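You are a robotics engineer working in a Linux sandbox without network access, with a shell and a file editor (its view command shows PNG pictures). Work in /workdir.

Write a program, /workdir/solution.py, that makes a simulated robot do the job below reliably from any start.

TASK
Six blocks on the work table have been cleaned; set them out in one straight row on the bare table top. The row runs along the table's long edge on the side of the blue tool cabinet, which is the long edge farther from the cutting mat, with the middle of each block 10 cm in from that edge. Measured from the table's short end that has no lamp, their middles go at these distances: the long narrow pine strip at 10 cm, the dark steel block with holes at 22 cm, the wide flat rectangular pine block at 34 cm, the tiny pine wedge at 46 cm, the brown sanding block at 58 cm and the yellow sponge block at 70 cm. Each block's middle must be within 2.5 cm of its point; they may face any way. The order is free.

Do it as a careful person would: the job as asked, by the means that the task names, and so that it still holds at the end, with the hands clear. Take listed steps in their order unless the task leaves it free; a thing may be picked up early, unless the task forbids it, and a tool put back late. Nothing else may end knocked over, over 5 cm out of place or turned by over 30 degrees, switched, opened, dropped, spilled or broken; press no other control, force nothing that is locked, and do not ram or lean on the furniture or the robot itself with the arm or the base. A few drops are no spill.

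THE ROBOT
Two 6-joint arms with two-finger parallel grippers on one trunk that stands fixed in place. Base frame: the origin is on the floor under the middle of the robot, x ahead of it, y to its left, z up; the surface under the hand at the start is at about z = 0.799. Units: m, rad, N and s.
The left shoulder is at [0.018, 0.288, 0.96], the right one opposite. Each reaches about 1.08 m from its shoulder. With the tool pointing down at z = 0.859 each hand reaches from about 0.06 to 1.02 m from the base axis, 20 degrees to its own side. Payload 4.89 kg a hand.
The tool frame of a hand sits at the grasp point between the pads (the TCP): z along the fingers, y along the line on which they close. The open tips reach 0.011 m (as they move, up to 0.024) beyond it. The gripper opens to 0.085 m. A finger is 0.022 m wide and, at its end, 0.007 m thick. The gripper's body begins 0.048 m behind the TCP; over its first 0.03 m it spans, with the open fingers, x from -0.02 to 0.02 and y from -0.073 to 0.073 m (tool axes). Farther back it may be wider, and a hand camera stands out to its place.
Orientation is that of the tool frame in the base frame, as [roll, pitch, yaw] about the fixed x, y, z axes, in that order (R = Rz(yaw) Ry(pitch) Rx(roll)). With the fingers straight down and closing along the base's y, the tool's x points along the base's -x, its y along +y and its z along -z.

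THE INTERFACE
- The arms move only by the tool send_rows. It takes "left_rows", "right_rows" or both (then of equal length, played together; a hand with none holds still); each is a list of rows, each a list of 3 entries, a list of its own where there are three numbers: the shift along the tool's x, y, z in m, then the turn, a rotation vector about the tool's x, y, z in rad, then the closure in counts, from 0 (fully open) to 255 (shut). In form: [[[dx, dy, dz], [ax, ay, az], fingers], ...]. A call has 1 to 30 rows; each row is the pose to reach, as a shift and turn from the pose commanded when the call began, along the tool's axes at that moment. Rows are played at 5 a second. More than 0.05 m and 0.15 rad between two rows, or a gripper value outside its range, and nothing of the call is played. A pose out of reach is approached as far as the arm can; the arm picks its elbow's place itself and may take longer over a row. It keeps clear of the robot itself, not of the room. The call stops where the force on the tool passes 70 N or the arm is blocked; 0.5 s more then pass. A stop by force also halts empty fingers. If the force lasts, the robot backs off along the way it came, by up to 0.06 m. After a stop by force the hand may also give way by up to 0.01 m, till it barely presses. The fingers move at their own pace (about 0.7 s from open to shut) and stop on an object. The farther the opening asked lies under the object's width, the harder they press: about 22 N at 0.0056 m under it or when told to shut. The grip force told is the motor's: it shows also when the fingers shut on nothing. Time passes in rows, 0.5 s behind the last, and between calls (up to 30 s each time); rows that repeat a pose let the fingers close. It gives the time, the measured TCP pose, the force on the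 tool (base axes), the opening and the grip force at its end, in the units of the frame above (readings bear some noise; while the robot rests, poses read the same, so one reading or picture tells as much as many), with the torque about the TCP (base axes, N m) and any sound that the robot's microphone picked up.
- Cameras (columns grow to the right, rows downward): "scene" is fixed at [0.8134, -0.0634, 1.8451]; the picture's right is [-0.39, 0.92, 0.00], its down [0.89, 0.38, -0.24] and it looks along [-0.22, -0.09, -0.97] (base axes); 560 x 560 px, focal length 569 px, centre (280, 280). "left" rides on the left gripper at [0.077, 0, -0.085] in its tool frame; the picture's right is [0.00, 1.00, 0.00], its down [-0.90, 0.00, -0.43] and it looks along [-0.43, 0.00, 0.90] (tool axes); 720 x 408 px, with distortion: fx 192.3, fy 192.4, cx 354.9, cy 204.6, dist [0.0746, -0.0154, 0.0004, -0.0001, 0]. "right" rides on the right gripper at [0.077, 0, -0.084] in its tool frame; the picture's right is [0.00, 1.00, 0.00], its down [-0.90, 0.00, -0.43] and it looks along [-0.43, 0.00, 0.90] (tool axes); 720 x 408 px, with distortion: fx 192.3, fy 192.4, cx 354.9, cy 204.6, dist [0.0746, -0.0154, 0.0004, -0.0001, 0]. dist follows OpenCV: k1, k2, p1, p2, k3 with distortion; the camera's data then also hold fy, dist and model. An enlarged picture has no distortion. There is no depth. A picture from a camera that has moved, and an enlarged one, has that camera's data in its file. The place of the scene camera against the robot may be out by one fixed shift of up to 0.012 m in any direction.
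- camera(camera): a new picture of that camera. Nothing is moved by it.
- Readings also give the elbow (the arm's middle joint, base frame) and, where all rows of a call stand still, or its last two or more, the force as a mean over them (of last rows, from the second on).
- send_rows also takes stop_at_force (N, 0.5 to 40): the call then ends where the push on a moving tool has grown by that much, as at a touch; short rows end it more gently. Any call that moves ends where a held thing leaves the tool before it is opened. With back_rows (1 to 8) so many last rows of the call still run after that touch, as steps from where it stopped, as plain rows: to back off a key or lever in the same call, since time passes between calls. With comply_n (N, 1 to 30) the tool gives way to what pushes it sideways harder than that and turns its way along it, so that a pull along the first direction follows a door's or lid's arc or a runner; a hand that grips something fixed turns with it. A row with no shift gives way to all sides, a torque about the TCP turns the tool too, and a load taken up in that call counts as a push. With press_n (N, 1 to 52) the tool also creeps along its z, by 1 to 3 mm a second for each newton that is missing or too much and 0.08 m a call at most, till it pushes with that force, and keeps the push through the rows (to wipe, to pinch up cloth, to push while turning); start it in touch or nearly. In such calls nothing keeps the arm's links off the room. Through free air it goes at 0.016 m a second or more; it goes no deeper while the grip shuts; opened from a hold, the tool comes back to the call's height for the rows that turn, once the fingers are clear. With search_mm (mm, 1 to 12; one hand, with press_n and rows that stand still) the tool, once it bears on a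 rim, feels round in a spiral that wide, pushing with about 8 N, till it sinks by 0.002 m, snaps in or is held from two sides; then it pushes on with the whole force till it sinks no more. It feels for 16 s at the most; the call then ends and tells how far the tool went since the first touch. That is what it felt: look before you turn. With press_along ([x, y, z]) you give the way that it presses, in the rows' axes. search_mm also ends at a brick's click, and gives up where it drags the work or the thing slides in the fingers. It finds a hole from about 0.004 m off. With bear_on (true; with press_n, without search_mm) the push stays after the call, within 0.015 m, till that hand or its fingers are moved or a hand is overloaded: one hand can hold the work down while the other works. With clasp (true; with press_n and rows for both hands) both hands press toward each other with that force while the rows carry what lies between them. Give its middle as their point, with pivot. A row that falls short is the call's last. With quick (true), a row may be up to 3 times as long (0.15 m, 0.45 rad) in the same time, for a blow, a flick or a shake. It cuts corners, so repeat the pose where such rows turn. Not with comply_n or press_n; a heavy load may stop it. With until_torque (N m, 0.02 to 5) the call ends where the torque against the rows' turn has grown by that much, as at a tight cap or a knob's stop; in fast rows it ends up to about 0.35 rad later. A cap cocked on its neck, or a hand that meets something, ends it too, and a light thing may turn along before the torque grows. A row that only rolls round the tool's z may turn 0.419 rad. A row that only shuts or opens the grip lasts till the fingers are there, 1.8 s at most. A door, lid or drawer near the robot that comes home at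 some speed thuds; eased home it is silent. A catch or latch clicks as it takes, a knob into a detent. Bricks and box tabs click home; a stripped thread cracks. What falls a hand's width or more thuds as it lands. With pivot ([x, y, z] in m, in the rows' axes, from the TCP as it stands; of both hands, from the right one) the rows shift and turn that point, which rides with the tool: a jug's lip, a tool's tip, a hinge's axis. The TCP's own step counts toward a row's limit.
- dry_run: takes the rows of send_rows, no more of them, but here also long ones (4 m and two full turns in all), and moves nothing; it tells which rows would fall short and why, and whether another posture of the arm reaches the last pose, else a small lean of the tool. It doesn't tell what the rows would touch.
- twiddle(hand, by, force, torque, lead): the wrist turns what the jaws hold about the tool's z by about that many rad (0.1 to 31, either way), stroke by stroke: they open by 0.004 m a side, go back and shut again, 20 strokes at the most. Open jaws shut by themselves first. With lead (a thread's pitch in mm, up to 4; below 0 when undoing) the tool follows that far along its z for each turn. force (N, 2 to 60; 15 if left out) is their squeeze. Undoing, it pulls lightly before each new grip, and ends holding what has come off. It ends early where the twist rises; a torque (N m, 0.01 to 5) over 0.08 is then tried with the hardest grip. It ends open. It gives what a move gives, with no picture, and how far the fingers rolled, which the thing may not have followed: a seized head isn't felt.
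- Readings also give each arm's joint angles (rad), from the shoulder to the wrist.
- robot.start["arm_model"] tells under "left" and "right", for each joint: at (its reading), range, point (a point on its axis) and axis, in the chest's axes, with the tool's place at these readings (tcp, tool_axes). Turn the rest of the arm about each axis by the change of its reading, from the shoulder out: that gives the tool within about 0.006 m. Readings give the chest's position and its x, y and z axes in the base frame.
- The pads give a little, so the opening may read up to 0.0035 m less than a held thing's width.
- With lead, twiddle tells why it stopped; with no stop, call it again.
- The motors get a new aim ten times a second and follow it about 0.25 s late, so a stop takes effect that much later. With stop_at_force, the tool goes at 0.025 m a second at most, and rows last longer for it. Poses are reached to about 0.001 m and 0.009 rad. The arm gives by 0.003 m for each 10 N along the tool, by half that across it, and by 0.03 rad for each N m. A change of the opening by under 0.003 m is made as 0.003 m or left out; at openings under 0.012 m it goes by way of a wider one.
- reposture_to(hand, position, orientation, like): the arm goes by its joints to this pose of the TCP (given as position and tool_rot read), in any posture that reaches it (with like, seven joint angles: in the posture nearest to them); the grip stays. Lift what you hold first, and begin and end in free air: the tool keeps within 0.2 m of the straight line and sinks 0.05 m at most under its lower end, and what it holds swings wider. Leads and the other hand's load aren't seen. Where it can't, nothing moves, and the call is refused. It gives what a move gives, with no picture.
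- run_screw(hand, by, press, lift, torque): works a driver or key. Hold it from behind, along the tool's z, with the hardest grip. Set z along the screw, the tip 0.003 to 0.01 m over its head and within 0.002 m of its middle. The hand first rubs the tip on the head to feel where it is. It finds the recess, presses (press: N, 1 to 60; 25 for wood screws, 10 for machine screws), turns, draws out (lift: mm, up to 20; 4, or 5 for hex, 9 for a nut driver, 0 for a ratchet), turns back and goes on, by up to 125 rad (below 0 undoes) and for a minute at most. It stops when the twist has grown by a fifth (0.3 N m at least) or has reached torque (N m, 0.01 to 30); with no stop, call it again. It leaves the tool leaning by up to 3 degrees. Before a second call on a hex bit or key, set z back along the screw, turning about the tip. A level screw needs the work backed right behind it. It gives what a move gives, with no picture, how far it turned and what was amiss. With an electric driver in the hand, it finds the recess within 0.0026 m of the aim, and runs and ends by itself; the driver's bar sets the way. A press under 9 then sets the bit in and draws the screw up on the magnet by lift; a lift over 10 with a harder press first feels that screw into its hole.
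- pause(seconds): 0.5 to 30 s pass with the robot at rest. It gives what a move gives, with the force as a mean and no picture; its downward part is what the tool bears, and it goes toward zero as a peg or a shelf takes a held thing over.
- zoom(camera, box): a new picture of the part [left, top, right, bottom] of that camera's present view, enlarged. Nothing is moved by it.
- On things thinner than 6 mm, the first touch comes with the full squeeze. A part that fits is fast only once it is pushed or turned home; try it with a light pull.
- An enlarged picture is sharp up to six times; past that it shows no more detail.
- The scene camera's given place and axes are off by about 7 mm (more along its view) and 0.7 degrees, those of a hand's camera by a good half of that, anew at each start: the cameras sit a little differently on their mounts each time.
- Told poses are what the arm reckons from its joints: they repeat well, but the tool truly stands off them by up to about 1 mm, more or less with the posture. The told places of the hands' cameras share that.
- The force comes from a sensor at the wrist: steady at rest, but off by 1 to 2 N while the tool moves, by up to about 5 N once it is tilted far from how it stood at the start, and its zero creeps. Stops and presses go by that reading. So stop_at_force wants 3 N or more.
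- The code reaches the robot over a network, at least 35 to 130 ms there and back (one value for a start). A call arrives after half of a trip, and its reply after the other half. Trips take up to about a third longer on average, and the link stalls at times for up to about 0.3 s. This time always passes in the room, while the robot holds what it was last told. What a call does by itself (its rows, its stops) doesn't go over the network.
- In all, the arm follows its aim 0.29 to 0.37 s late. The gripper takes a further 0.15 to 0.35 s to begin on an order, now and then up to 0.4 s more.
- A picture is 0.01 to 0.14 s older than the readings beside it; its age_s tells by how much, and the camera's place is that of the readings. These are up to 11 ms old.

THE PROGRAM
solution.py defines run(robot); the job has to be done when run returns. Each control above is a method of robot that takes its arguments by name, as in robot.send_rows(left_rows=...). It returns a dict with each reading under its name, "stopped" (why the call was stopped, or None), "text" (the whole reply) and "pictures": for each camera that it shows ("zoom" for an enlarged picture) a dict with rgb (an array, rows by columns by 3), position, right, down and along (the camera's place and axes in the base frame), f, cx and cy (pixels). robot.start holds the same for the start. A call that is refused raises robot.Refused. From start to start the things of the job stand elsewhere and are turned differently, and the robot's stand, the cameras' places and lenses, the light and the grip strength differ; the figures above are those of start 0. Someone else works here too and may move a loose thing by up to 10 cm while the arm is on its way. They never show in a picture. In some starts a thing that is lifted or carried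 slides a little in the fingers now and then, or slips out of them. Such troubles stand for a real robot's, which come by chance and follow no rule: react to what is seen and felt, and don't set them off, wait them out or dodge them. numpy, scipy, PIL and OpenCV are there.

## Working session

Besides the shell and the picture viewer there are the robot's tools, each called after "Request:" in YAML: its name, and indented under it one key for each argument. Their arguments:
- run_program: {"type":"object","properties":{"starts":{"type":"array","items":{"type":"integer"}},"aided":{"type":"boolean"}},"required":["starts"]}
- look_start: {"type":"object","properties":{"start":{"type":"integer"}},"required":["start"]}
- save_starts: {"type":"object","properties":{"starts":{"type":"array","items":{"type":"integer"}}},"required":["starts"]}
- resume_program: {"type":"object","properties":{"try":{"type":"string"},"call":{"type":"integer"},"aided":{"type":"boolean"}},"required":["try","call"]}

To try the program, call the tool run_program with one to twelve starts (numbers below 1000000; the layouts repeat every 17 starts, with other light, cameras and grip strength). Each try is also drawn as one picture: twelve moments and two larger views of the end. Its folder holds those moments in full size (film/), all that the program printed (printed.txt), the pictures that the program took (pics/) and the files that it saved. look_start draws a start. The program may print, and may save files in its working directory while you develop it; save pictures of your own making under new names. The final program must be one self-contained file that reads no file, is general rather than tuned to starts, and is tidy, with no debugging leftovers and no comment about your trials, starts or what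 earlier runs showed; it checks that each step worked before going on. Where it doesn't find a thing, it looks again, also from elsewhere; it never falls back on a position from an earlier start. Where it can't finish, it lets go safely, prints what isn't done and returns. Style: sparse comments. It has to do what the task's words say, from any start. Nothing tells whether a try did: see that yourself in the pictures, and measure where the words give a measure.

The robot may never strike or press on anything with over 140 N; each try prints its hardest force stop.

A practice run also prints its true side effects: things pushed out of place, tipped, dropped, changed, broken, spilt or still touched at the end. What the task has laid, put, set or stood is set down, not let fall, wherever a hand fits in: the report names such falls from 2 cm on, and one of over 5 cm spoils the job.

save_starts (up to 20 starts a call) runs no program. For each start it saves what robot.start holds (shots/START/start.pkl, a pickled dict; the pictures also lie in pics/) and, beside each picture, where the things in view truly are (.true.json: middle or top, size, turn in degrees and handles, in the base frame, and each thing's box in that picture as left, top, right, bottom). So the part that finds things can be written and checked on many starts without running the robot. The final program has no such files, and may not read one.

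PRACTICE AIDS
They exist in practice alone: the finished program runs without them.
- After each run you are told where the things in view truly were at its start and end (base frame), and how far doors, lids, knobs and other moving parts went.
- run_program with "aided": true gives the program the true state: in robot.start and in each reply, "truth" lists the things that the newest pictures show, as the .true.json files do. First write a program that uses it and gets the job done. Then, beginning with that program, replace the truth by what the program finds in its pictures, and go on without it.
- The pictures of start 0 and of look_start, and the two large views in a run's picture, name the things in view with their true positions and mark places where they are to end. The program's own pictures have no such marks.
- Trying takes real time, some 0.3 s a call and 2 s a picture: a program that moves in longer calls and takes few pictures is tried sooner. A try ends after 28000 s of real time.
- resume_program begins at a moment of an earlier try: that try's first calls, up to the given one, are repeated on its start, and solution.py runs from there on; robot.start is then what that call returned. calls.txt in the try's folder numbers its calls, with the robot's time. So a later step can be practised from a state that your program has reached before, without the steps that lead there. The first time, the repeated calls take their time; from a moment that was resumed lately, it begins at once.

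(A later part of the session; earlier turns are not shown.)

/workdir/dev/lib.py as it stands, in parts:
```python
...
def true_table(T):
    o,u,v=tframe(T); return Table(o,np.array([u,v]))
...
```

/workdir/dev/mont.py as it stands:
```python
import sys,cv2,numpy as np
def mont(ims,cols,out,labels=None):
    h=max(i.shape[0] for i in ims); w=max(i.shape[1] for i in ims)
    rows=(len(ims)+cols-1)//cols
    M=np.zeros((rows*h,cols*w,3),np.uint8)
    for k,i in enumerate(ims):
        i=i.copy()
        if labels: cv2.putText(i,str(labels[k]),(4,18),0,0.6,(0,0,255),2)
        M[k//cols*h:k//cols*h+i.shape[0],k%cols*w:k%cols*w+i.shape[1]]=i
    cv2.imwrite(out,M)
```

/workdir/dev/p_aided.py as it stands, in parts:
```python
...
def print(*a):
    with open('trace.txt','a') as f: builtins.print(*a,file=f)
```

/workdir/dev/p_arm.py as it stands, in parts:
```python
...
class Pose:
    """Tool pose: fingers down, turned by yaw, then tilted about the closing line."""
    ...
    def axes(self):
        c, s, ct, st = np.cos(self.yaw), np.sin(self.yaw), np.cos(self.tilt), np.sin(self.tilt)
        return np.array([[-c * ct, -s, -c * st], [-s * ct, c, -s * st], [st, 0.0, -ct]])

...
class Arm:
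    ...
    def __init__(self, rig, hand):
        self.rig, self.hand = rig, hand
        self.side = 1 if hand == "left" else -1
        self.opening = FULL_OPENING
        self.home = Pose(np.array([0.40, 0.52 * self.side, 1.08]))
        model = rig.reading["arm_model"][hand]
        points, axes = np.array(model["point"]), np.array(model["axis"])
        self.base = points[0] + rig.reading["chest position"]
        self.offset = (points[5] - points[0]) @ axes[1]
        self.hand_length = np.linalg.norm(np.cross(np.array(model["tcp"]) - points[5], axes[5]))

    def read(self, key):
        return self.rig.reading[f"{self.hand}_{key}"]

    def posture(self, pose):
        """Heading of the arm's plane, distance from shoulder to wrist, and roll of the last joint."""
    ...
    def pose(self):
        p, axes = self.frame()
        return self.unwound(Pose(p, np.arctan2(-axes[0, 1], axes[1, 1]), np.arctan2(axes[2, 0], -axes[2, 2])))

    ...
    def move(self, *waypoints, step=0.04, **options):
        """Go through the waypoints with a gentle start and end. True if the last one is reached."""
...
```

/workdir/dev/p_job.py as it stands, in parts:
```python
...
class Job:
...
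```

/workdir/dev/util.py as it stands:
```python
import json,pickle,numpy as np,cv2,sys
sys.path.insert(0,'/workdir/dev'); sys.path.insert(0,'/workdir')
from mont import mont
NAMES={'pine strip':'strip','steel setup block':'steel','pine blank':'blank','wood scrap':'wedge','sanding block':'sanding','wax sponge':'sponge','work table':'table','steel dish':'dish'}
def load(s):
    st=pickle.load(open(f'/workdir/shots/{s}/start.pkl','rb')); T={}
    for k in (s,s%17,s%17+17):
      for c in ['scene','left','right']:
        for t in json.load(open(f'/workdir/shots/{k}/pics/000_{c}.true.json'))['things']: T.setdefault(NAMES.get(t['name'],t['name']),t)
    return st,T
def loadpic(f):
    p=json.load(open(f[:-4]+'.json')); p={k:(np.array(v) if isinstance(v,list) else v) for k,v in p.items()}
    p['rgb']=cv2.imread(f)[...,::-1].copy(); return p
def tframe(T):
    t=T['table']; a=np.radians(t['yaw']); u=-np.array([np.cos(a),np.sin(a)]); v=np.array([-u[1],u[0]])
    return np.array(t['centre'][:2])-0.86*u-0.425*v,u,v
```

```bash
cd /workdir; cat dev/p_job.py; cat dev/p_log.py dev/p_mess.py
```

```text
# ---------------------------------------------------------------- the job

HAND_WIDE, HAND_CLOSE, HAND_AHEAD = [0, 0, 720, 408], [155, 70, 555, 297], [170, 20, 540, 230]
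CALIBRATION_POSES = (([0.0, 0.0], 0.20, 0.0, 0.0), ([0.02, -0.03], 0.15, 1.4, 0.3),
                     ([0.0, 0.05], 0.15, 0.0, -0.3), ([0.02, 0.03], 0.18, -1.4, 0.0))
SEARCH_GRID = list(product((0.15, 0.35, 0.55, 0.75), (0.15, 0.35, 0.55)))
SURE, LIKELY = 0.68, 0.5
IN_PLACE = 0.012
ROUNDS = 20


class Job:
    def __init__(self, robot):
        self.robot, self.reading = robot, dict(robot.start)
        self.arms = [Arm(self, hand) for hand in HANDS]
        self.mounts = dict.fromkeys(("scene",) + HANDS, np.zeros(6))
        self.top, self.table, self.planner = NOMINAL_TOP, None, None
        self.blocks, self.clutter, self.mistaken = {}, [], []

    def call(self, name, **arguments):
        reply = getattr(self.robot, name)(**arguments)
        self.reading.update(reply)
        return reply

    def park(self, but=None):
        for arm in self.arms:
            if arm is not but:
                arm.park()

    def scene_view(self, xy=None, half=None):
        """The whole scene picture, or an enlargement round a point."""
        if xy is None:
            return View(self.call("camera", camera="scene")["pictures"]["scene"], "scene", self.mounts["scene"])
        whole, point = View(self.robot.start["pictures"]["scene"], "scene", self.mounts["scene"]), lift(xy, self.top)
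        size = round(2 * half / whole.pixel_size(point))
        corner = np.clip(whole.project(point) - size / 2, 0, len(whole.clear) - size).astype(int)
        return self.zoom("scene", np.r_[corner, corner + size].tolist())

    def zoom(self, camera, box):
        return View(self.call("zoom", camera=camera, box=box)["pictures"]["zoom"], camera, self.mounts[camera])

    def hand_view(self, arm, pose, box):
        self.park(but=arm)
        if not arm.move(pose):
            raise Trouble(f"the {arm.hand} arm didn't get to its place")
        view = self.zoom(arm.hand, box)
        for finger in finger_points(pose, arm.opening):
            view.hide(finger)
        return view

    def overviews(self):
        self.park()
        yield self.scene_view()
        for arm, x in product(self.arms, (0.45, 0.6)):
            yield self.hand_view(arm, Pose(np.array([x, 0.05 * arm.side, 1.2])), HAND_WIDE)

    def locate_table(self):
        self.table = next(filter(None, (find_table(view, self.top) for view in self.overviews())), None)
        if not self.table:
            raise Trouble("the table's edges weren't found")

    def calibrate(self):
        for centre in np.array([[0.30, 0.25], [0.22, 0.36], [0.42, 0.2]]):
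            self.park()
            views = [self.scene_view(self.table.place(centre + 0.03), 0.3)]
            for arm, (shift, height, yaw, tilt) in product(self.arms, CALIBRATION_POSES):
                pose = Pose(lift(self.table.place(centre + shift), self.top + height), yaw, tilt)
                if arm.reaches(pose):
                    views.append(self.hand_view(arm, pose, HAND_AHEAD))
            if result := calibrate(views, self.table.place(centre + 0.03)):
                self.mounts, self.top = result
                return
        raise Trouble("the cameras' pictures couldn't be brought to agree")

    def measure_edges(self):
        """From above the table its edges show without their side faces."""
        views = []
        for xy in self.table.place([[0.2, 0.22], [0.5, 0.22]]):
            if arm := self.nearest_arm(lift(xy, self.top + 0.08)):
                views.append(self.hand_view(arm, arm.viewpoint(lift(xy, self.top + 0.08)), HAND_WIDE))
        table = sharpen_table(views, self.table, self.top)
        if table and all(np.linalg.norm(table.goal(name) - self.table.goal(name)) < 0.012 for name in ROW):
            self.table = table

    def nearest_arm(self, point):
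        return min((arm for arm in self.arms if arm.viewpoint(point)),
                   key=lambda arm: np.linalg.norm(arm.base - point), default=None)

    def identify(self, name, view, xy):
        """The best match for a block round a point of a close view."""
        chart = Chart(view, self.table, self.top, xy, 0.16, 0.001)
        for other in self.blocks.values():
            if other.name != name:
                chart.take(other)
        return max(chart.matches(name), default=Match())

    def inspect(self, name, xy):
        point = lift(xy, self.top)
        arm = self.nearest_arm(point)
        return self.identify(name, self.hand_view(arm, arm.viewpoint(point), HAND_CLOSE), xy) if arm else Match()

    def search(self, name, spots, known):
        """Look for a block in enlargements of the spots, then by hand there and all over the work area."""
        unsure = []
        for xy in spots:
            match = self.identify(name, self.scene_view(xy, 0.17), xy)
            if match.quality > SURE and not any(match.agrees(body) for body in self.mistaken):
                return match.body
            if match.quality > LIKELY and known and match.agrees(known):
                return known
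            unsure.append((match, match.body.xy if match.quality > LIKELY else xy))
        best = Match(LIKELY)
        for xy in [xy for _, xy in sorted(unsure, key=lambda pair: pair[0])[::-1]] + list(self.table.place(SEARCH_GRID)):
            match = self.inspect(name, xy)
            if match.body and match.quality < SURE and np.linalg.norm(match.body.xy - xy) > 0.04:
                match = max(match, self.inspect(name, match.body.xy))
            best = max(best, match)
            if best.quality > SURE:
                break
        return best.body

    def survey(self):
        self.park()
        chart = Chart(self.scene_view(), self.table, self.top, self.table.place([0.43, 0.4]), 0.66, 0.002)
        before, self.blocks = self.blocks, {}
        for name in MODELS:
            known = before.get(name)
            spots = ([known.xy] if known else []) + list(chart.seeds(name, 6))
            if body := self.search(name, spots, known):
                self.blocks[name] = body
                chart.take(body)
            self.park()
        self.clutter = chart.clutter()

    def undone(self):
        return [name for name in ROW if name not in self.blocks
                or np.linalg.norm(self.blocks[name].xy - self.table.goal(name)) > IN_PLACE]

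    def obstacles(self, name, blocks):
        return ([body for body in blocks.values() if body.name != name]
                + [body for body in self.clutter if outside(body.outline, blocks[name].xy) > 0])

    def to_goal(self, names, blocks):
        plans = [self.planner.best(blocks[name], [(self.table.goal(name), 0.0)], self.obstacles(name, blocks))
                 for name in names]
        return min(filter(None, plans), key=lambda plan: plan.cost, default=None)

    def choose(self, first=None):
        """The next move: a block to its goal, or else one out of the way."""
        names = [name for name in self.undone() if name in self.blocks]
        if plan := self.to_goal([name for name in names if name == first], self.blocks) or self.to_goal(names, self.blocks):
            return plan
        spare = self.table.place(list(product(np.arange(0.1, 0.71, 0.1), (0.26, 0.32))))
        for name in sorted(self.blocks if names else [], key=lambda name: (name != first, name not in names)):
            spots = [(xy, 5 * np.linalg.norm(xy - self.table.goal(name))) for xy in spare]
            plan = self.planner.best(self.blocks[name], spots, self.obstacles(name, self.blocks))
            if plan and self.to_goal(names, {**self.blocks, name: plan.placed}):
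                return plan
        return None

    def approach(self, plan):
        """Hover over the block and measure it there; gives the plan for where it really is, or None."""
        for _ in range(4):
            name = plan.block.name
            view = self.hand_view(plan.arm, plan.pick.raised(HOVER), HAND_CLOSE)
            match = self.identify(name, view, plan.block.xy)
            if match.quality < LIKELY:
                self.planner.failed.append(plan.pick)
                self.mistaken.append(self.blocks.pop(name))
                return None
            steady = match.agrees(plan.block)
            self.blocks[name] = match.body
            plan = self.choose(first=name)
            if plan is None or steady and plan.block is match.body:
                return plan
        return None

    def holds(self, plan):
        return plan.arm.read("grasp_force") > 1.5 and -0.015 < plan.arm.read("opening") - plan.width < 0.008

    def lower(self, plan):
        """Lower the held block till it stands. False if it meets something above the table top."""
        arm, level = plan.arm, plan.pick.p[2]
        for _ in range(2):
            here = arm.pose()
            if here.p[2] > level + 0.003:
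                arm.move(here.raised(level - 0.003 - here.p[2]), step=0.004, stop_at_force=4)
        return arm.pose().p[2] < level + 0.014

    def transfer(self, plan):
        arm = plan.arm
        way = self.planner.route(plan, self.obstacles(plan.block.name, self.blocks))
        self.park(but=arm)
        if not arm.move(plan.pick.raised(HOVER)):
            return
        arm.grip(plan.opening)
        try:
            if arm.move(plan.pick, stop_at_force=6):
                arm.grip(plan.width - 0.011)
            if self.holds(plan) and arm.move(way[0], step=0.015) and self.holds(plan):
                if arm.move(*way[1:], step=0.03):
                    self.blocks[plan.block.name] = plan.placed
            else:
                self.planner.failed.append(plan.pick)
        finally:
            if self.holds(plan) and not self.lower(plan):
                arm.move(*(q.raised(0.02) for q in way[::-1]), step=0.02)
                self.lower(plan)
            if arm.opening < plan.width:
                arm.grip(plan.width + 0.014)
            arm.move(arm.pose().raised(HOVER), step=0.025)
            arm.grip(FULL_OPENING)

    def set_out(self):
        self.locate_table()
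        self.calibrate()
        self.locate_table()
        self.measure_edges()
        self.planner = Planner(self.arms, self.table, self.top)
        self.survey()
        for _ in range(ROUNDS):
            if not (plan := self.choose()):
                return
            if plan := self.approach(plan):
                self.transfer(plan)
            self.survey()


def run(robot):
    job = Job(robot)
    try:
        job.set_out()
    except (Trouble, robot.Refused) as trouble:
        print("Stopped:", trouble)
    undone = job.undone()
    print("Not in place: " + ", ".join(undone) if undone else "All six blocks are in place.")


# ---- development logging only
import pickle, builtins, time, traceback
NAMES={'pine strip':'strip','steel setup block':'steel','pine blank':'blank','wood scrap':'wedge','sanding block':'sanding','wax sponge':'sponge','work table':'table','steel dish':'dish'}
LOG=[]; TRUTH={}; NOW=[0]
def say(*a):
    with open('trace.txt','a') as f: builtins.print('%6.1f'%NOW[0],*a,file=f)
def note(r):
    for t in r.get('truth',[]) or []: TRUTH[NAMES.get(t['name'],t['name'])]=t
_call=Job.call
def call(s,name,**kw):
    r=_call(s,name,**kw); note(r); NOW[0]=s.reading['time_s']
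    if r.get('stopped'): say('  STOP',r['stopped'][:70])
    return r
Job.call=call
_identify=Job.identify
def identify(s,name,view,xy):
    t=time.time(); m=_identify(s,name,view,xy); q,b=m.quality,m.body
    LOG.append(dict(kind='identify',name=name,cam=view.camera,jpg=cv2.imencode('.png',view.picture['rgb'])[1],pic={k:v for k,v in view.picture.items() if k!='rgb'},clear=cv2.imencode('.png',view.clear)[1],xy=xy,truth=dict(TRUTH),mount=s.mounts[view.camera],top=s.top,table=(s.table.corner,s.table.axes),others=[(o.name,[m.height==o.height and m.foot is o.foot for m in MODELS[o.name]].index(True),o.xy,o.yaw) for o in s.blocks.values()],time=NOW[0]))
    uv=lambda p: np.round((p-s.table.corner)@s.table.axes.T,3)
    say('  id',len(LOG)-1,name,view.camera,uv(xy),'q %.2f'%q,b and (uv(b.xy),round(np.degrees(b.yaw)),b.height),(b and name in TRUTH) and 'err %s'%np.round(1000*(b.xy-TRUTH[name]['centre'][:2]),1),'%.1fs'%(time.time()-t))
    return m
Job.identify=identify
_scene=Job.scene_view
def scene_view(s,xy=None,half=None):
    view=_scene(s,xy,half)
    if xy is None and s.planner: LOG.append(dict(kind='survey',cam='scene',jpg=cv2.imencode('.png',view.picture['rgb'])[1],pic={k:v for k,v in view.picture.items() if k!='rgb'},truth=dict(TRUTH),mount=s.mounts['scene'],top=s.top,table=(s.table.corner,s.table.axes),time=NOW[0])); say('survey',len(LOG)-1)
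    return view
Job.scene_view=scene_view
_transfer=Job.transfer
def transfer(s,p):
    say('transfer',p.block.name,p.arm.hand,'cost %.1f w %.3f o %.3f yaw %.2f->%.2f tilt %.2f'%(p.cost,p.width,p.opening,p.pick.yaw,p.place.yaw,p.pick.tilt),'to',np.round((p.placed.xy-s.table.corner)@s.table.axes.T,2),'clutter',[np.round((c.outline.mean(0)-s.table.corner)@s.table.axes.T,2).tolist() for c in s.clutter])
    _transfer(s,p)
Job.transfer=transfer
_holds=Job.holds
def holds(s,p):
    r=_holds(s,p); say('  holds',r,p.arm.read('opening'),p.arm.read('grasp_force'),'dz %.4f'%(p.arm.frame()[0][2]-p.pick.p[2])); return r
Job.holds=holds
_lower=Job.lower
def lower(s,p):
    r=_lower(s,p); say('  lowered',r,'dz %.4f'%(p.arm.frame()[0][2]-p.pick.p[2])); return r
Job.lower=lower
_locate=Job.locate_table
def locate_table(s):
    _locate(s); say('table',s.table.corner.round(4),round(np.degrees(s.table.yaw),2),'top',round(s.top,4))
Job.locate_table=locate_table
_edges=Job.measure_edges
def measure_edges(s):
    old=s.table; _edges(s); say('edges',s.table.corner.round(4),round(np.degrees(s.table.yaw),2),s.table is not old)
    if 'table' in TRUTH:
        t=TRUTH['table']; yaw=np.radians(t['yaw'])+np.pi; tt=Table(np.array(t['centre'][:2])-turn2(yaw)@[0.86,0.425],turn2(yaw).T)
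        say('goalerr',[np.round(1000*(x.goal(n)-tt.goal(n))@tt.axes.T,1).tolist() for x in (old,s.table) for n in ('strip','sponge')])
Job.measure_edges=measure_edges
_run=run
def run(robot):
    note(robot.start); t=time.time()
    try: _run(robot)
    except Exception: say(traceback.format_exc()); raise
    finally: say('end','%.0fs real'%(time.time()-t)); pickle.dump(LOG,open('log.pkl','wb'))


# ---- development only: make a mess before the job
_survey=Job.survey; MESSED=[]
def put(s,name,xy,yaw=None,free=False):
    b=s.blocks[name]; p=s.planner.best(b,[(xy,0)],[o for o in s.obstacles(name,s.blocks) if not free or np.linalg.norm(o.outline.mean(0)-xy)>.15])
    if not p: say('mess: no plan',name); return
    if yaw: p=replace(p,place=replace(p.place,yaw=p.place.yaw+yaw))
    return p
def survey(s):
    _survey(s)
    if MESSED: return
    MESSED.append(1); mode=int(round(s.robot.start['left_position'][2]*1e4))%2
    say('mess mode',mode)
    p=put(s,'steel',s.table.place([.2,.13]))
    if p and (p:=s.approach(p)) and p.block.name=='steel':
        s.transfer(p); b=s.blocks['steel']; a=p.arm; n=turn2(b.yaw)[:,1]; yaw=wrap(b.yaw*2)/2
        a.grip(0.0); q=Pose(lift(b.xy-0.035*n,s.top+0.066),yaw)
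        a.move(q.raised(.06),q); a.move(replace(q,p=q.p+lift(0.042*n,0.)),step=.008); a.move(a.pose().raised(.08)); a.grip(.085)
    _survey(s)
    p=put(s,'wedge',s.table.place([.46,.1]))
    if p:
        a=p.arm; s.park(but=a); a.move(p.pick.raised(HOVER)); a.grip(p.opening); a.move(p.pick,stop_at_force=6); a.grip(p.width-.011)
        q=replace(p.pick,tilt=p.pick.tilt+(1.1 if p.pick.tilt>=0 else -1.1)); a.move(p.pick.raised(.09)); a.move(q.raised(.09)); a.move(q.raised(.02),stop_at_force=5); a.grip(.05); a.move(q.raised(.12),p.pick.raised(.12)); a.grip(.085)
    _survey(s)
    for name,uv in ((('sponge',[.64,.44]),) if mode else (('sanding',[.6,.39]),)):
        p=put(s,name,s.table.place(uv),0.4,True)
        if p: s.transfer(p)
    say('mess done'); s.blocks={}; _survey(s)
Job.survey=survey
```

View /workdir/start0/pics/000_scene.png

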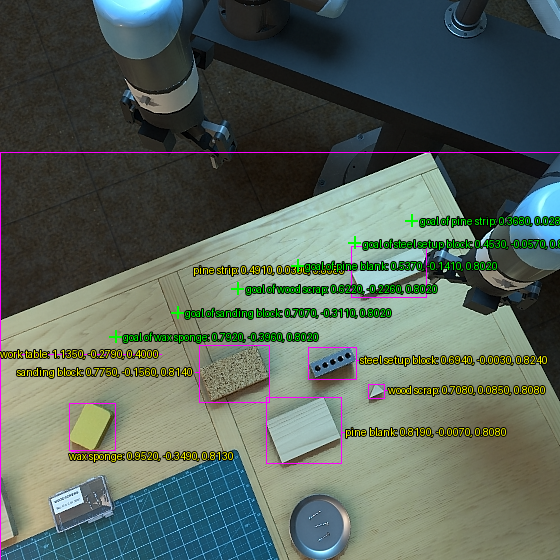

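```bash
cd /workdir; cat dev/lib.py dev/score.py dev/t15.py dev/t13.py; ls runs; ls runs/011*; tail -30 runs/011_start35/trace.txt
```

```text
import sys,glob,os,time; sys.path.insert(0,'/workdir/dev')
from util import *
for part in ['geom','arm','plan','view','see']:
    f=f'/workdir/dev/p_{part}.py'
    if os.path.exists(f): exec(compile(open(f).read(),f,'exec'))
RUNS=sorted(glob.glob('/workdir/runs/00[78]_start*'))
def true_blocks(T):
    out={}
    for n in ROW:
        if n not in T: continue
        t=T[n]
        if n=='sponge':
            c=np.array(t['corners'])[:,:2]; d=max([c[1]-c[0],c[2]-c[1]],key=np.linalg.norm); yaw=np.arctan2(d[1],d[0])
        else: yaw=np.radians(t['yaw'])
        out[n]=MODELS[n][0].at(t['centre'][:2],yaw)
    return out
def true_table(T):
    o,u,v=tframe(T); return Table(o,np.array([u,v]))
def getrun(d):
    log=pickle.load(open(d+'/log.pkl','rb'))
    if not os.path.exists(d+'/cal.pkl'):
        views=[View(l[2],l[0],np.zeros(6)) for l in log if l[1]=='cal']
        pickle.dump(calibrate(views,true_table(log[0][4]).place([.33,.27])),open(d+'/cal.pkl','wb'))
    return log,pickle.load(open(d+'/cal.pkl','rb'))

def entry_view(e):
    v=View({**e['pic'],'rgb':cv2.imdecode(e['jpg'],1)},e['cam'],e['mount'])
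    if 'clear' in e: v.clear=cv2.imdecode(e['clear'],0)
    return v
def entry_chart(e,xy=None):
    tb=Table(*e['table']); v=entry_view(e)
    if e['kind']=='survey': return Chart(v,tb,e['top'],tb.place([.43,.4]),.66,.002)
    return Chart(v,tb,e['top'],e['xy'] if xy is None else xy,.16,.001)
def getlog(r): return pickle.load(open(glob.glob(f'/workdir/runs/{r}')[0]+'/log.pkl','rb'))
import sys,glob,pickle; sys.path.insert(0,'/workdir/dev')
from lib import *
for d in [d for g in sys.argv[1].split(',') for d in sorted(glob.glob('/workdir/runs/'+g))]:
    L=pickle.load(open(d+'/log.pkl','rb')); T=L[-1]['truth']; tb=true_table(T); est=Table(*L[-1]['table'])
    tr=open(d+'/trace.txt').read()
    print(d.split('/')[-1],'err',[round(1000*np.linalg.norm(np.array(T[n]['centre'][:2])-tb.goal(n))) for n in ROW],'table',[round(1000*np.linalg.norm(est.goal(n)-tb.goal(n))) for n in ('strip','sponge')],'transfers',tr.count('transfer '),'ids',tr.count('  id '),'slips',tr.count('left the tool'),tr.strip().split('\n')[-1])
import sys; sys.path.insert(0,'dev')
from lib import *
from multiprocessing import Pool
cv2.setNumThreads(1)
src=open('dev/p_view.py').read()
def job(d):
    log=pickle.load(open(d+'/log.pkl','rb')); tb=true_table(log[0][4]); out=[]
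    for sp in ('0.008','0.0002'):
        g=dict(globals()); exec(src.replace('* 2, 0.008]','* 2, %s]'%sp),g)
        M,top=g['calibrate']([g['View'](l[2],l[0],np.zeros(6)) for l in log if l[1]=='cal'],tb.place([.33,.27]))
        cam,tag,pic,rd,T=[l for l in log if l[1]=='survey'][0]
        t=find_table(View(pic,cam,M[cam]),top); E=[]
        for cam,tag,pic,rd,T in log:
            if tag.startswith('hoverzoom') and tag.split()[1] in('steel','strip','blank'):
                n=tag.split()[1]; B=true_blocks(T)[n]; ch=Chart(View(pic,cam,M[cam]),tb,top,B.xy,.16,.001); E.append(np.linalg.norm(ch.sharpen(B)[0].xy-B.xy))
        out+=[1000*(top-.799),1000*max(np.linalg.norm(t.goal(n)-tb.goal(n)) for n in ROW),1000*max(E)]
    return out
if __name__=='__main__':
    R=np.array(Pool(2).map(job,RUNS,1)); np.set_printoptions(precision=1,suppress=True); print(R); print(R.mean(0))
import sys; sys.path.insert(0,'dev')
from lib import *
exec(open('dev/p_job.py').read())
from multiprocessing import Pool
class R: pass
def sim(args):
    s,seed=args
    st,T=load(s); tb=true_table(T); B=true_blocks(T); rng=np.random.default_rng(seed)
    r=R(); r.start=st; j=Job(r); j.table=tb; j.planner=Planner(j.arms,tb,.799)
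    dish=Body('clutter',0.055*np.array([[np.cos(a),np.sin(a)] for a in np.arange(12)*np.pi/6]),0.025,None,tb.place([0.48,0.55]))
    case=Body('clutter',rectangle(.11,.07),.025,None,tb.place([.84,.36]),tb.yaw+np.pi/2)
    j.clutter=[dish,case]; j.blocks=dict(B); when=rng.integers(6); moved=None; n=0
    for it in range(14):
        p=j.choose()
        if p is None: break
        if it==when and not moved:
            name=p.block.name
            for _ in range(100):
                a=rng.uniform(0,7); b=p.block.at(p.block.xy+rng.uniform(.05,.1)*np.array([np.cos(a),np.sin(a)]),p.block.yaw+rng.uniform(-.5,.5))
                if clearance(b.underside(),[o for k,o in j.blocks.items() if k!=name]+j.clutter)>.004 and all(outside(b.outline,o.xy)>0 for k,o in j.blocks.items() if k!=name) and tb.inset(b.outline).min()>0: break
            j.blocks[name]=b; moved=(name,np.round((b.xy-tb.corner)@tb.axes.T,2).tolist(),np.round(b.xy,2).tolist()); p=j.choose(name)
            if p is None: break
        j.blocks[p.block.name]=p.placed; n+=1
    return s,seed,n,j.undone(),moved
if __name__=='__main__':
    t=time.time(); res=Pool(2).map(sim,[(s,s*100+k) for s in range(17) for k in range(int(sys.argv[1]))],1)
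    for r in res:
        if r[3] or r[2]>6: print(r)
    print(len(res),sum(bool(r[3]) for r in res),time.time()-t)
002_start0
006_start0
006_start2
006_start8
007_start0
007_start2
007_start4
007_start6
007_start7
007_start9
008_start1
008_start10
008_start11
008_start12
008_start13
008_start14
008_start15
008_start16
008_start19
008_start3
008_start5
008_start8
009_start0
009_start3
010_start20
010_start21
010_start22
010_start23
010_start24
010_start25
010_start26
010_start27
010_start28
010_start29
010_start30
010_start31
011_start24
011_start32
011_start33
011_start34
011_start35
011_start36
012_start35
runs/011_start24:
calls.txt
film
film.png
log.pkl
pics
printed.txt
solution.py
trace.txt

runs/011_start32:
calls.txt
film
film.png
log.pkl
pics
printed.txt
solution.py
trace.txt

runs/011_start33:
calls.txt
film
film.png
log.pkl
pics
printed.txt
solution.py
trace.txt

runs/011_start34:
calls.txt
film
film.png
log.pkl
pics
printed.txt
solution.py
trace.txt

runs/011_start35:
calls.txt
film
film.png
log.pkl
pics
printed.txt
solution.py
trace.txt

runs/011_start36:
calls.txt
film
film.png
log.pkl
pics
printed.txt
solution.py
trace.txt
 374.3   id 88 wedge scene [0.271 0.03 ] q 0.24 (array([0.271, 0.034]), 328, 0.019) err [-183.4   82.2] 0.7s
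 386.9   id 89 wedge left [0.432 0.554] q 0.00 None None 0.7s
 395.6   id 90 wedge right [0.458 0.1  ] q 0.78 (array([0.457, 0.1  ]), 36, 0.019) err [-5.2 -2.8] 0.5s
 404.4   id 91 blank right [0.297 0.327] q 0.77 (array([0.295, 0.327]), 135, 0.019) err [-1.4  0. ] 0.4s
 404.4 transfer blank right cost 1.3 w 0.075 o 0.085 yaw -0.79->0.79 tilt 0.00 to [0.34 0.1 ] clutter [[0.49, 0.55], [0.82, 0.35]]
 412.7   holds True 0.0753 34.1 dz 0.0007
 414.2   holds True 0.0753 33.9 dz 0.0192
 417.9   holds True 0.0753 33.8 dz 0.0204
 420.1   STOP stopped in row 8 (right hand): the force on the tool changed by as muc
 420.1   lowered True dz 0.0010
 428.2 survey 92
 428.2   id 93 sponge scene [0.636 0.429] q 0.82 (array([0.636, 0.429]), 67, 0.027) err [-2.6 -2.1] 0.2s
 428.2   id 94 steel scene [0.22  0.102] q 0.84 (array([0.22 , 0.102]), 45, 0.051) err [ 0.2 -0. ] 0.8s
 428.2   id 95 sanding scene [0.577 0.103] q 0.84 (array([0.577, 0.102]), 45, 0.03) err [-2.6  0.4] 0.2s
 428.2   id 96 blank scene [0.34 0.1 ] q 0.82 (array([0.34 , 0.103]), 45, 0.019) err [0.5 0.4] 0.2s
 428.2   id 97 strip scene [0.101 0.1  ] q 0.86 (array([0.101, 0.1  ]), 45, 0.019) err [ 1.6 -1.3] 0.6s
 428.2   id 98 wedge scene [0.457 0.1  ] q 0.40 (array([0.463, 0.103]), 137, 0.019) err [ 0.8 -4.6] 0.7s
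 428.2   id 99 wedge scene [0.839 0.35 ] q 0.00 None None 0.4s
 428.2   id 100 wedge scene [0.432 0.554] q 0.44 (array([0.435, 0.553]), 174, 0.019) err [299.4 333.7] 0.4s
 428.2   id 101 wedge scene [0.854 0.343] q 0.00 None None 0.6s
 428.2   id 102 wedge scene [0.868 0.334] q 0.00 None None 0.6s
 428.2   id 103 wedge scene [0.834 0.334] q 0.00 None None 0.6s
 428.2   id 104 wedge scene [0.487 0.493] q 0.42 (array([0.436, 0.553]), 173, 0.019) err [299.8 333.9] 0.7s
 440.7   id 105 wedge left [0.432 0.554] q 0.00 None None 0.7s
 443.0   id 106 wedge left [0.487 0.493] q 0.45 (array([0.437, 0.574]), -2, 0.019) err [315.4 347.9] 0.7s
 445.4   id 107 wedge left [0.437 0.574] q 0.29 (array([0.442, 0.715]), 341, 0.019) err [418.4 444.2] 0.6s
 454.0   id 108 wedge right [0.457 0.1  ] q 0.72 (array([0.458, 0.1  ]), 40, 0.019) err [-4.4 -3. ] 0.5s
 465.9   id 109 sponge right [0.636 0.429] q 0.81 (array([0.635, 0.427]), 65, 0.027) err [-4.4 -1.8] 0.2s
 465.9 transfer sponge right cost 4.8 w 0.046 o 0.070 yaw -2.01->-2.35 tilt 0.75 to [0.7 0.1] clutter [[0.49, 0.55], [0.82, 0.36]]
 467.6 end 535s real
```

```bash
cd /workdir; tail -5 runs/011_start35/calls.txt | cut -c1-1500; cat runs/011_start35/printed.txt; cat runs/012_start35/solution.py; cat runs/012_start35/printed.txt
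```

```text
264 457.9 s send_rows
265 461.9 s send_rows
266 465.9 s send_rows
267 465.9 s zoom
268 467.6 s send_rows
Stopped: row 1 steps farther than a row can; nothing moved
Not in place: sponge
import numpy as np
def run(robot):
    s=robot.start
    print({k:v for k,v in s.items() if k.startswith('right_')})
    print(robot.dry_run(right_rows=[[[0,0,0],[0,0,0],0]])['text'])
    r=robot.send_rows(right_rows=[[[0,0,0],[0,0,0],0]]*3); print(r['text'])
{'right_position': [1.0122, -0.0804, 0.9124], 'right_tool_rot': [-3.135, -0.752, -0.407], 'right_contact_force': [-0.4, -0.9, 1.4], 'right_torque': [0.08, 0.14, 0.11], 'right_opening': 0.085, 'right_grasp_force': 0.0, 'right_joint angles': [0.318, 1.333, 0.0, 0.311, 2.258, 2.035, -2.569], 'right_elbow': [0.4499, -0.2852, 1.0598]}
every row is in reach
time_s: 467.3
left_position: [0.4003, 0.5197, 1.0791]
left_tool_rot: [3.138, 0.003, -3.141]
left_contact_force: [0.1, 0.9, -0.1]
left_mean force: [-0.01, 0.87, 0.03]
left_torque: [-0.13, 0.02, 0.01]
left_opening: 0.0846
left_grasp_force: 0.1
left_joint angles: [-0.672, -0.394, 0.0, 2.047, 1.656, 1.571, -0.674]
left_elbow: [-0.0639, 0.3133, 1.3519]
right_position: [1.0122, -0.0804, 0.9122]
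right_tool_rot: [-3.135, -0.752, -0.407]
right_contact_force: [-0.3, -1.2, 1.2]
right_mean force: [-0.24, -1.02, 1.34]
right_torque: [0.1, 0.13, 0.13]
right_opening: 0.085
right_grasp_force: 0.1
right_joint angles: [0.318, 1.333, 0.0, 0.311, 2.258, 2.035, -2.569]
right_elbow: [0.4499, -0.2852, 1.0598]
right joints allow a turn about the tool's z of: [5.585, -0.349]
chest position: [-0.0, 0.0002, 0.96]
chest axes: [[1.0, 0.0, 0.0], [0.0, 1.0, 0.0], [0.0, 0.0, 1.0]]
```

```bash
cd /workdir; cat > dev/t16.py <<'E'
import sys; sys.path.insert(0,'dev')
from lib import *
exec(open('dev/p_job.py').read())
st,T=load(35)
class R: pass
r=R(); r.start=dict(st); r.start.update({'right_position': [1.0122, -0.0804, 0.9124], 'right_tool_rot': [-3.135, -0.752, -0.407]})
def send_rows(**k):
    rows=k['right_rows']; print(len(rows))
    for x in rows[:3]+rows[-2:]: print(np.round(x[0],3),np.round(x[1],3))
    return {'stopped':'x'}
r.send_rows=send_rows
j=Job(r); a=j.arms[1]; p=a.pose(); print(p.p,p.yaw,p.tilt,a.posture(p))
a.move(Pose(p.p+[0.01,0.01,0],-2.01,0.75))
E
OMP_NUM_THREADS=1 python dev/t16.py; grep -n "" runs/011_start35/calls.txt | tail -14; diff runs/011_start35/solution.py <(cd dev; cat p_geom.py p_arm.py) | head -20
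```

```text
[ 1.0122 -0.0804  0.9124] 2.739096135156343 0.7520108416255763 (np.float64(0.3176950790152573), np.float64(0.8076782893023436), np.float64(-2.5717227928307693))
20
[ 0. -0.  0.] [-0.025  0.     0.02 ]
[ 0. -0.  0.] [-0.091  0.     0.09 ]
[ 0.    -0.001  0.   ] [-0.179  0.001  0.184]
[ 0.002 -0.006  0.002] [-1.579  0.005  1.686]
[ 0.002 -0.007  0.002] [-1.667  0.005  1.78 ]
255:255 440.7 s send_rows
256:256 440.8 s zoom
257:257 443.0 s send_rows
258:258 443.1 s zoom
259:259 445.4 s send_rows
260:260 445.5 s zoom
261:261 450.7 s send_rows
262:262 454.0 s send_rows
263:263 454.1 s zoom
264:264 457.9 s send_rows
265:265 461.9 s send_rows
266:266 465.9 s send_rows
267:267 465.9 s zoom
268:268 467.6 s send_rows
250,1044d249
< # ---------------------------------------------------------------- planning
< 
< HOVER = 0.085
< TILTS = (0.0, 0.15, -0.15, 0.3, -0.3, 0.45, -0.45, 0.6, 0.75)
< 
< 
< @dataclass(frozen=True, eq=False)
< class Plan:
<     cost: float
<     arm: Arm
<     block: Body
<     width: float
<     opening: float
<     pick: Pose
<     placed: Body = None
<     place: Pose = None
< 
< 
< def grips(block):
```

```bash
cd /workdir; cat dev/p_geom.py dev/p_arm.py > solution.py; cat >> solution.py <<'E'

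class Rig:
    def __init__(s, robot, model):
        s.robot=robot; s.reading={**model, **robot.start}
    def call(s,name,**kw):
        for k,v in kw.items():
            if k.endswith('rows'): print(len(v),[ (np.round(r[0],3).tolist(),np.round(r[1],3).tolist()) for r in v[:3]])
        print(s.robot.dry_run(**kw)['text'])
        r=getattr(s.robot,name)(**kw); s.reading.update(r); print(r['stopped'],r['time_s'],r['right_position'],r['right_tool_rot']); return r
def run(robot):
    rig=Rig(robot,MODEL); a=Arm(rig,'right'); p=a.pose(); print(p.p,p.yaw,p.tilt)
    try: print(a.move(Pose(p.p+[0.01,0.01,0],-2.01,0.75)))
    except robot.Refused as e: print('refused',e)
E
python - <<'E'
import pickle
s=pickle.load(open('/workdir/shots/35/start.pkl','rb'))
open('/workdir/solution.py','a').write('MODEL='+repr({'arm_model':s['arm_model']})+'\n')
E
tail -c 300 solution.py
```

```text
 0.0, 0.0], [-0.0557, 0.9984, 0.0], [0.0557, -0.9984, 0.0], [-0.9984, -0.0557, 0.0007], [-0.0007, 0.0003, -1.0]], 'slides': [False, False, False, False, False, False, False], 'tcp': [0.5931, -0.2559, 0.1485], 'tool_axes': [[-1.0, -0.0002, 0.0007], [-0.0002, 1.0, 0.0003], [-0.0007, 0.0003, -1.0]]}}}
```

Request:
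resume_program:
  try: "011_start35"
  call: 267
  aided: true

```text
start 35: the program ran to its end; ended at 468 s after 4 calls; force stops 0; side effects: none; picture: runs/013_start35/film.png
truly, at the start (base frame, m): pine strip middle [0.552, 0.218, 0.808], turned 135.0 degrees; work table middle [1.17, -0.244, 0.4], turned 135.0 degrees; steel setup block middle [0.805, 0.185, 0.824], turned 135.0 degrees; pine blank middle [0.705, 0.086, 0.808], turned 135.0 degrees; wood scrap middle [0.658, 0.162, 0.808], turned 92.0 degrees; sanding block middle [0.794, -0.142, 0.814], turned 135.0 degrees; wax sponge middle [0.929, -0.139, 0.813]
truly, at the end (base frame, m): pine strip middle [0.404, 0.064, 0.808], turned -135.0 degrees; work table middle [1.17, -0.244, 0.4], turned 135.0 degrees; steel setup block middle [0.491, -0.021, 0.824], turned -135.0 degrees; pine blank middle [0.576, -0.105, 0.808], turned -135.0 degrees; wood scrap middle [0.663, -0.187, 0.808], turned 46.0 degrees; sanding block middle [0.747, -0.273, 0.814], turned -135.0 degrees; wax sponge middle [1.019, -0.081, 0.816]; screw case catch middle [1.106, -0.224, 0.817], turned to -0.0 degrees (shut 0.0, open 80.0); wood screw middle [1.085, -0.244, 0.807], turned 128.0 degrees; wood screw middle [0.975, 0.101, 0.805], turned -132.0 degrees; wood screw middle [1.094, -0.254, 0.807], turned 135.0 degrees; steel dish middle [0.99, 0.113, 0.807], turned 135.0 degrees; wood screw middle [0.988, 0.115, 0.805], turned 30.0 degrees; wood screw middle [1.104, -0.263, 0.807], turned 142.0 degrees; wood screw middle [1.006, 0.125, 0.805], turned 50.0 degrees; screw case lid middle [1.109, -0.272, 0.82], turned to -0.0 degrees (shut 0.0, open 115.0)
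truly, parts that move: screw case catch turns from 0 (shut) to 80 (open) degrees: -0 at the start, -0 to -0 on the way, -0 at the end; screw case lid turns from 0 (shut) to 115 (open) degrees: -0 at the start, -0 to -0 on the way, -0 at the end
[ 1.0119 -0.0803  0.9123] 2.739779254289181 0.7520143801095012
20 [([0.0, -0.0, 0.0], [-0.026, 0.0, 0.02]), ([0.0, -0.0, 0.0], [-0.092, 0.0, 0.09]), ([0.0, -0.001, 0.0], [-0.179, 0.001, 0.184])]
right hand would fall short: row 3, 4, 5, 6, 7, 8, 9, 10, 11, 12, 13, 14, 15, 16, 17, 18, 19, 20 (row 3: joint 3 at its end (1 is at the shoulder); short by 0.003 m and 0.157 rad; no clear posture reaches the last pose from here)
None 467.4 [1.0103, -0.0811, 0.9121] [-3.14, -0.754, -0.508]
19 [([0.002, -0.009, 0.002], [-1.683, 0.0, 1.797]), ([0.002, -0.009, 0.002], [-1.771, 0.0, 1.891]), ([0.003, -0.01, 0.002], [-1.858, 0.001, 1.985])]
right hand would fall short: row 1, 2, 3, 4, 5, 6, 7, 8, 9, 10, 11, 12, 13, 14, 15, 16, 17, 18, 19 (row 1: joint 3 at its end (1 is at the shoulder); short by 0.01 m and 2.461 rad; another posture of the arm reaches the last pose)
refused row 1 steps farther than a row can; nothing moved
```

```bash
cd /workdir; cat dev/util.py | head -40; cat > dev/t17.py <<'E'
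import sys; sys.path.insert(0,'dev')
from lib import *
from collections import defaultdict
D=defaultdict(list); tops=[]
for s in range(80):
    st,T=load(s); tb=true_table(T); tops.append(T['table']['centre'][2]+T['table']['size'][2]/2)
    for n,t in T.items():
        if 'centre' in t:
            uv=(np.array(t['centre'][:2])-tb.corner)@tb.axes.T
            D[n].append(np.r_[uv,t['centre'][2]+t.get('size',[0,0,0])[2]/2-0.799])
print(np.unique(np.round(tops,4)))
for n,v in D.items():
    v=np.array(v); print('%-28s'%n,len(v),v.min(0).round(2),v.max(0).round(2))
E
OMP_NUM_THREADS=1 python dev/t17.py
```

```text
import json,pickle,numpy as np,cv2,sys
sys.path.insert(0,'/workdir/dev'); sys.path.insert(0,'/workdir')
from mont import mont
NAMES={'pine strip':'strip','steel setup block':'steel','pine blank':'blank','wood scrap':'wedge','sanding block':'sanding','wax sponge':'sponge','work table':'table','steel dish':'dish'}
def load(s):
    st=pickle.load(open(f'/workdir/shots/{s}/start.pkl','rb')); T={}
    for k in (s,s%17,s%17+17):
      for c in ['scene','left','right']:
        for t in json.load(open(f'/workdir/shots/{k}/pics/000_{c}.true.json'))['things']: T.setdefault(NAMES.get(t['name'],t['name']),t)
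    return st,T
def loadpic(f):
    p=json.load(open(f[:-4]+'.json')); p={k:(np.array(v) if isinstance(v,list) else v) for k,v in p.items()}
    p['rgb']=cv2.imread(f)[...,::-1].copy(); return p
def tframe(T):
    t=T['table']; a=np.radians(t['yaw']); u=-np.array([np.cos(a),np.sin(a)]); v=np.array([-u[1],u[0]])
    return np.array(t['centre'][:2])-0.86*u-0.425*v,u,v
[0.7995]
strip                        80 [0.09 0.19 0.02] [0.3  0.51 0.02]
table                        80 [0.86 0.42 0.  ] [0.86 0.43 0.  ]
steel                        80 [0.14 0.3  0.05] [0.48 0.58 0.05]
blank                        80 [0.13 0.07 0.02] [0.55 0.45 0.02]
wedge                        80 [0.21 0.29 0.02] [0.49 0.55 0.02]
sanding                      80 [0.43 0.18 0.03] [0.64 0.34 0.03]
sponge                       80 [0.55 0.13 0.01] [0.78 0.33 0.01]
dish                         34 [0.48 0.55 0.02] [0.48 0.55 0.02]
screw case catch             6 [0.8  0.39 0.02] [0.8  0.39 0.02]
wood screw                   22 [0.48 0.36 0.02] [0.83 0.57 0.02]
screw case lid               7 [0.84 0.36 0.02] [0.84 0.36 0.02]
clear screw case             7 [0.84 0.36 0.02] [0.84 0.36 0.02]
countersink bit              2 [0.87 0.5  0.03] [0.87 0.5  0.03]
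paste wax tin lid            1 [1.06 0.1  0.04] [1.06 0.1  0.04]
```

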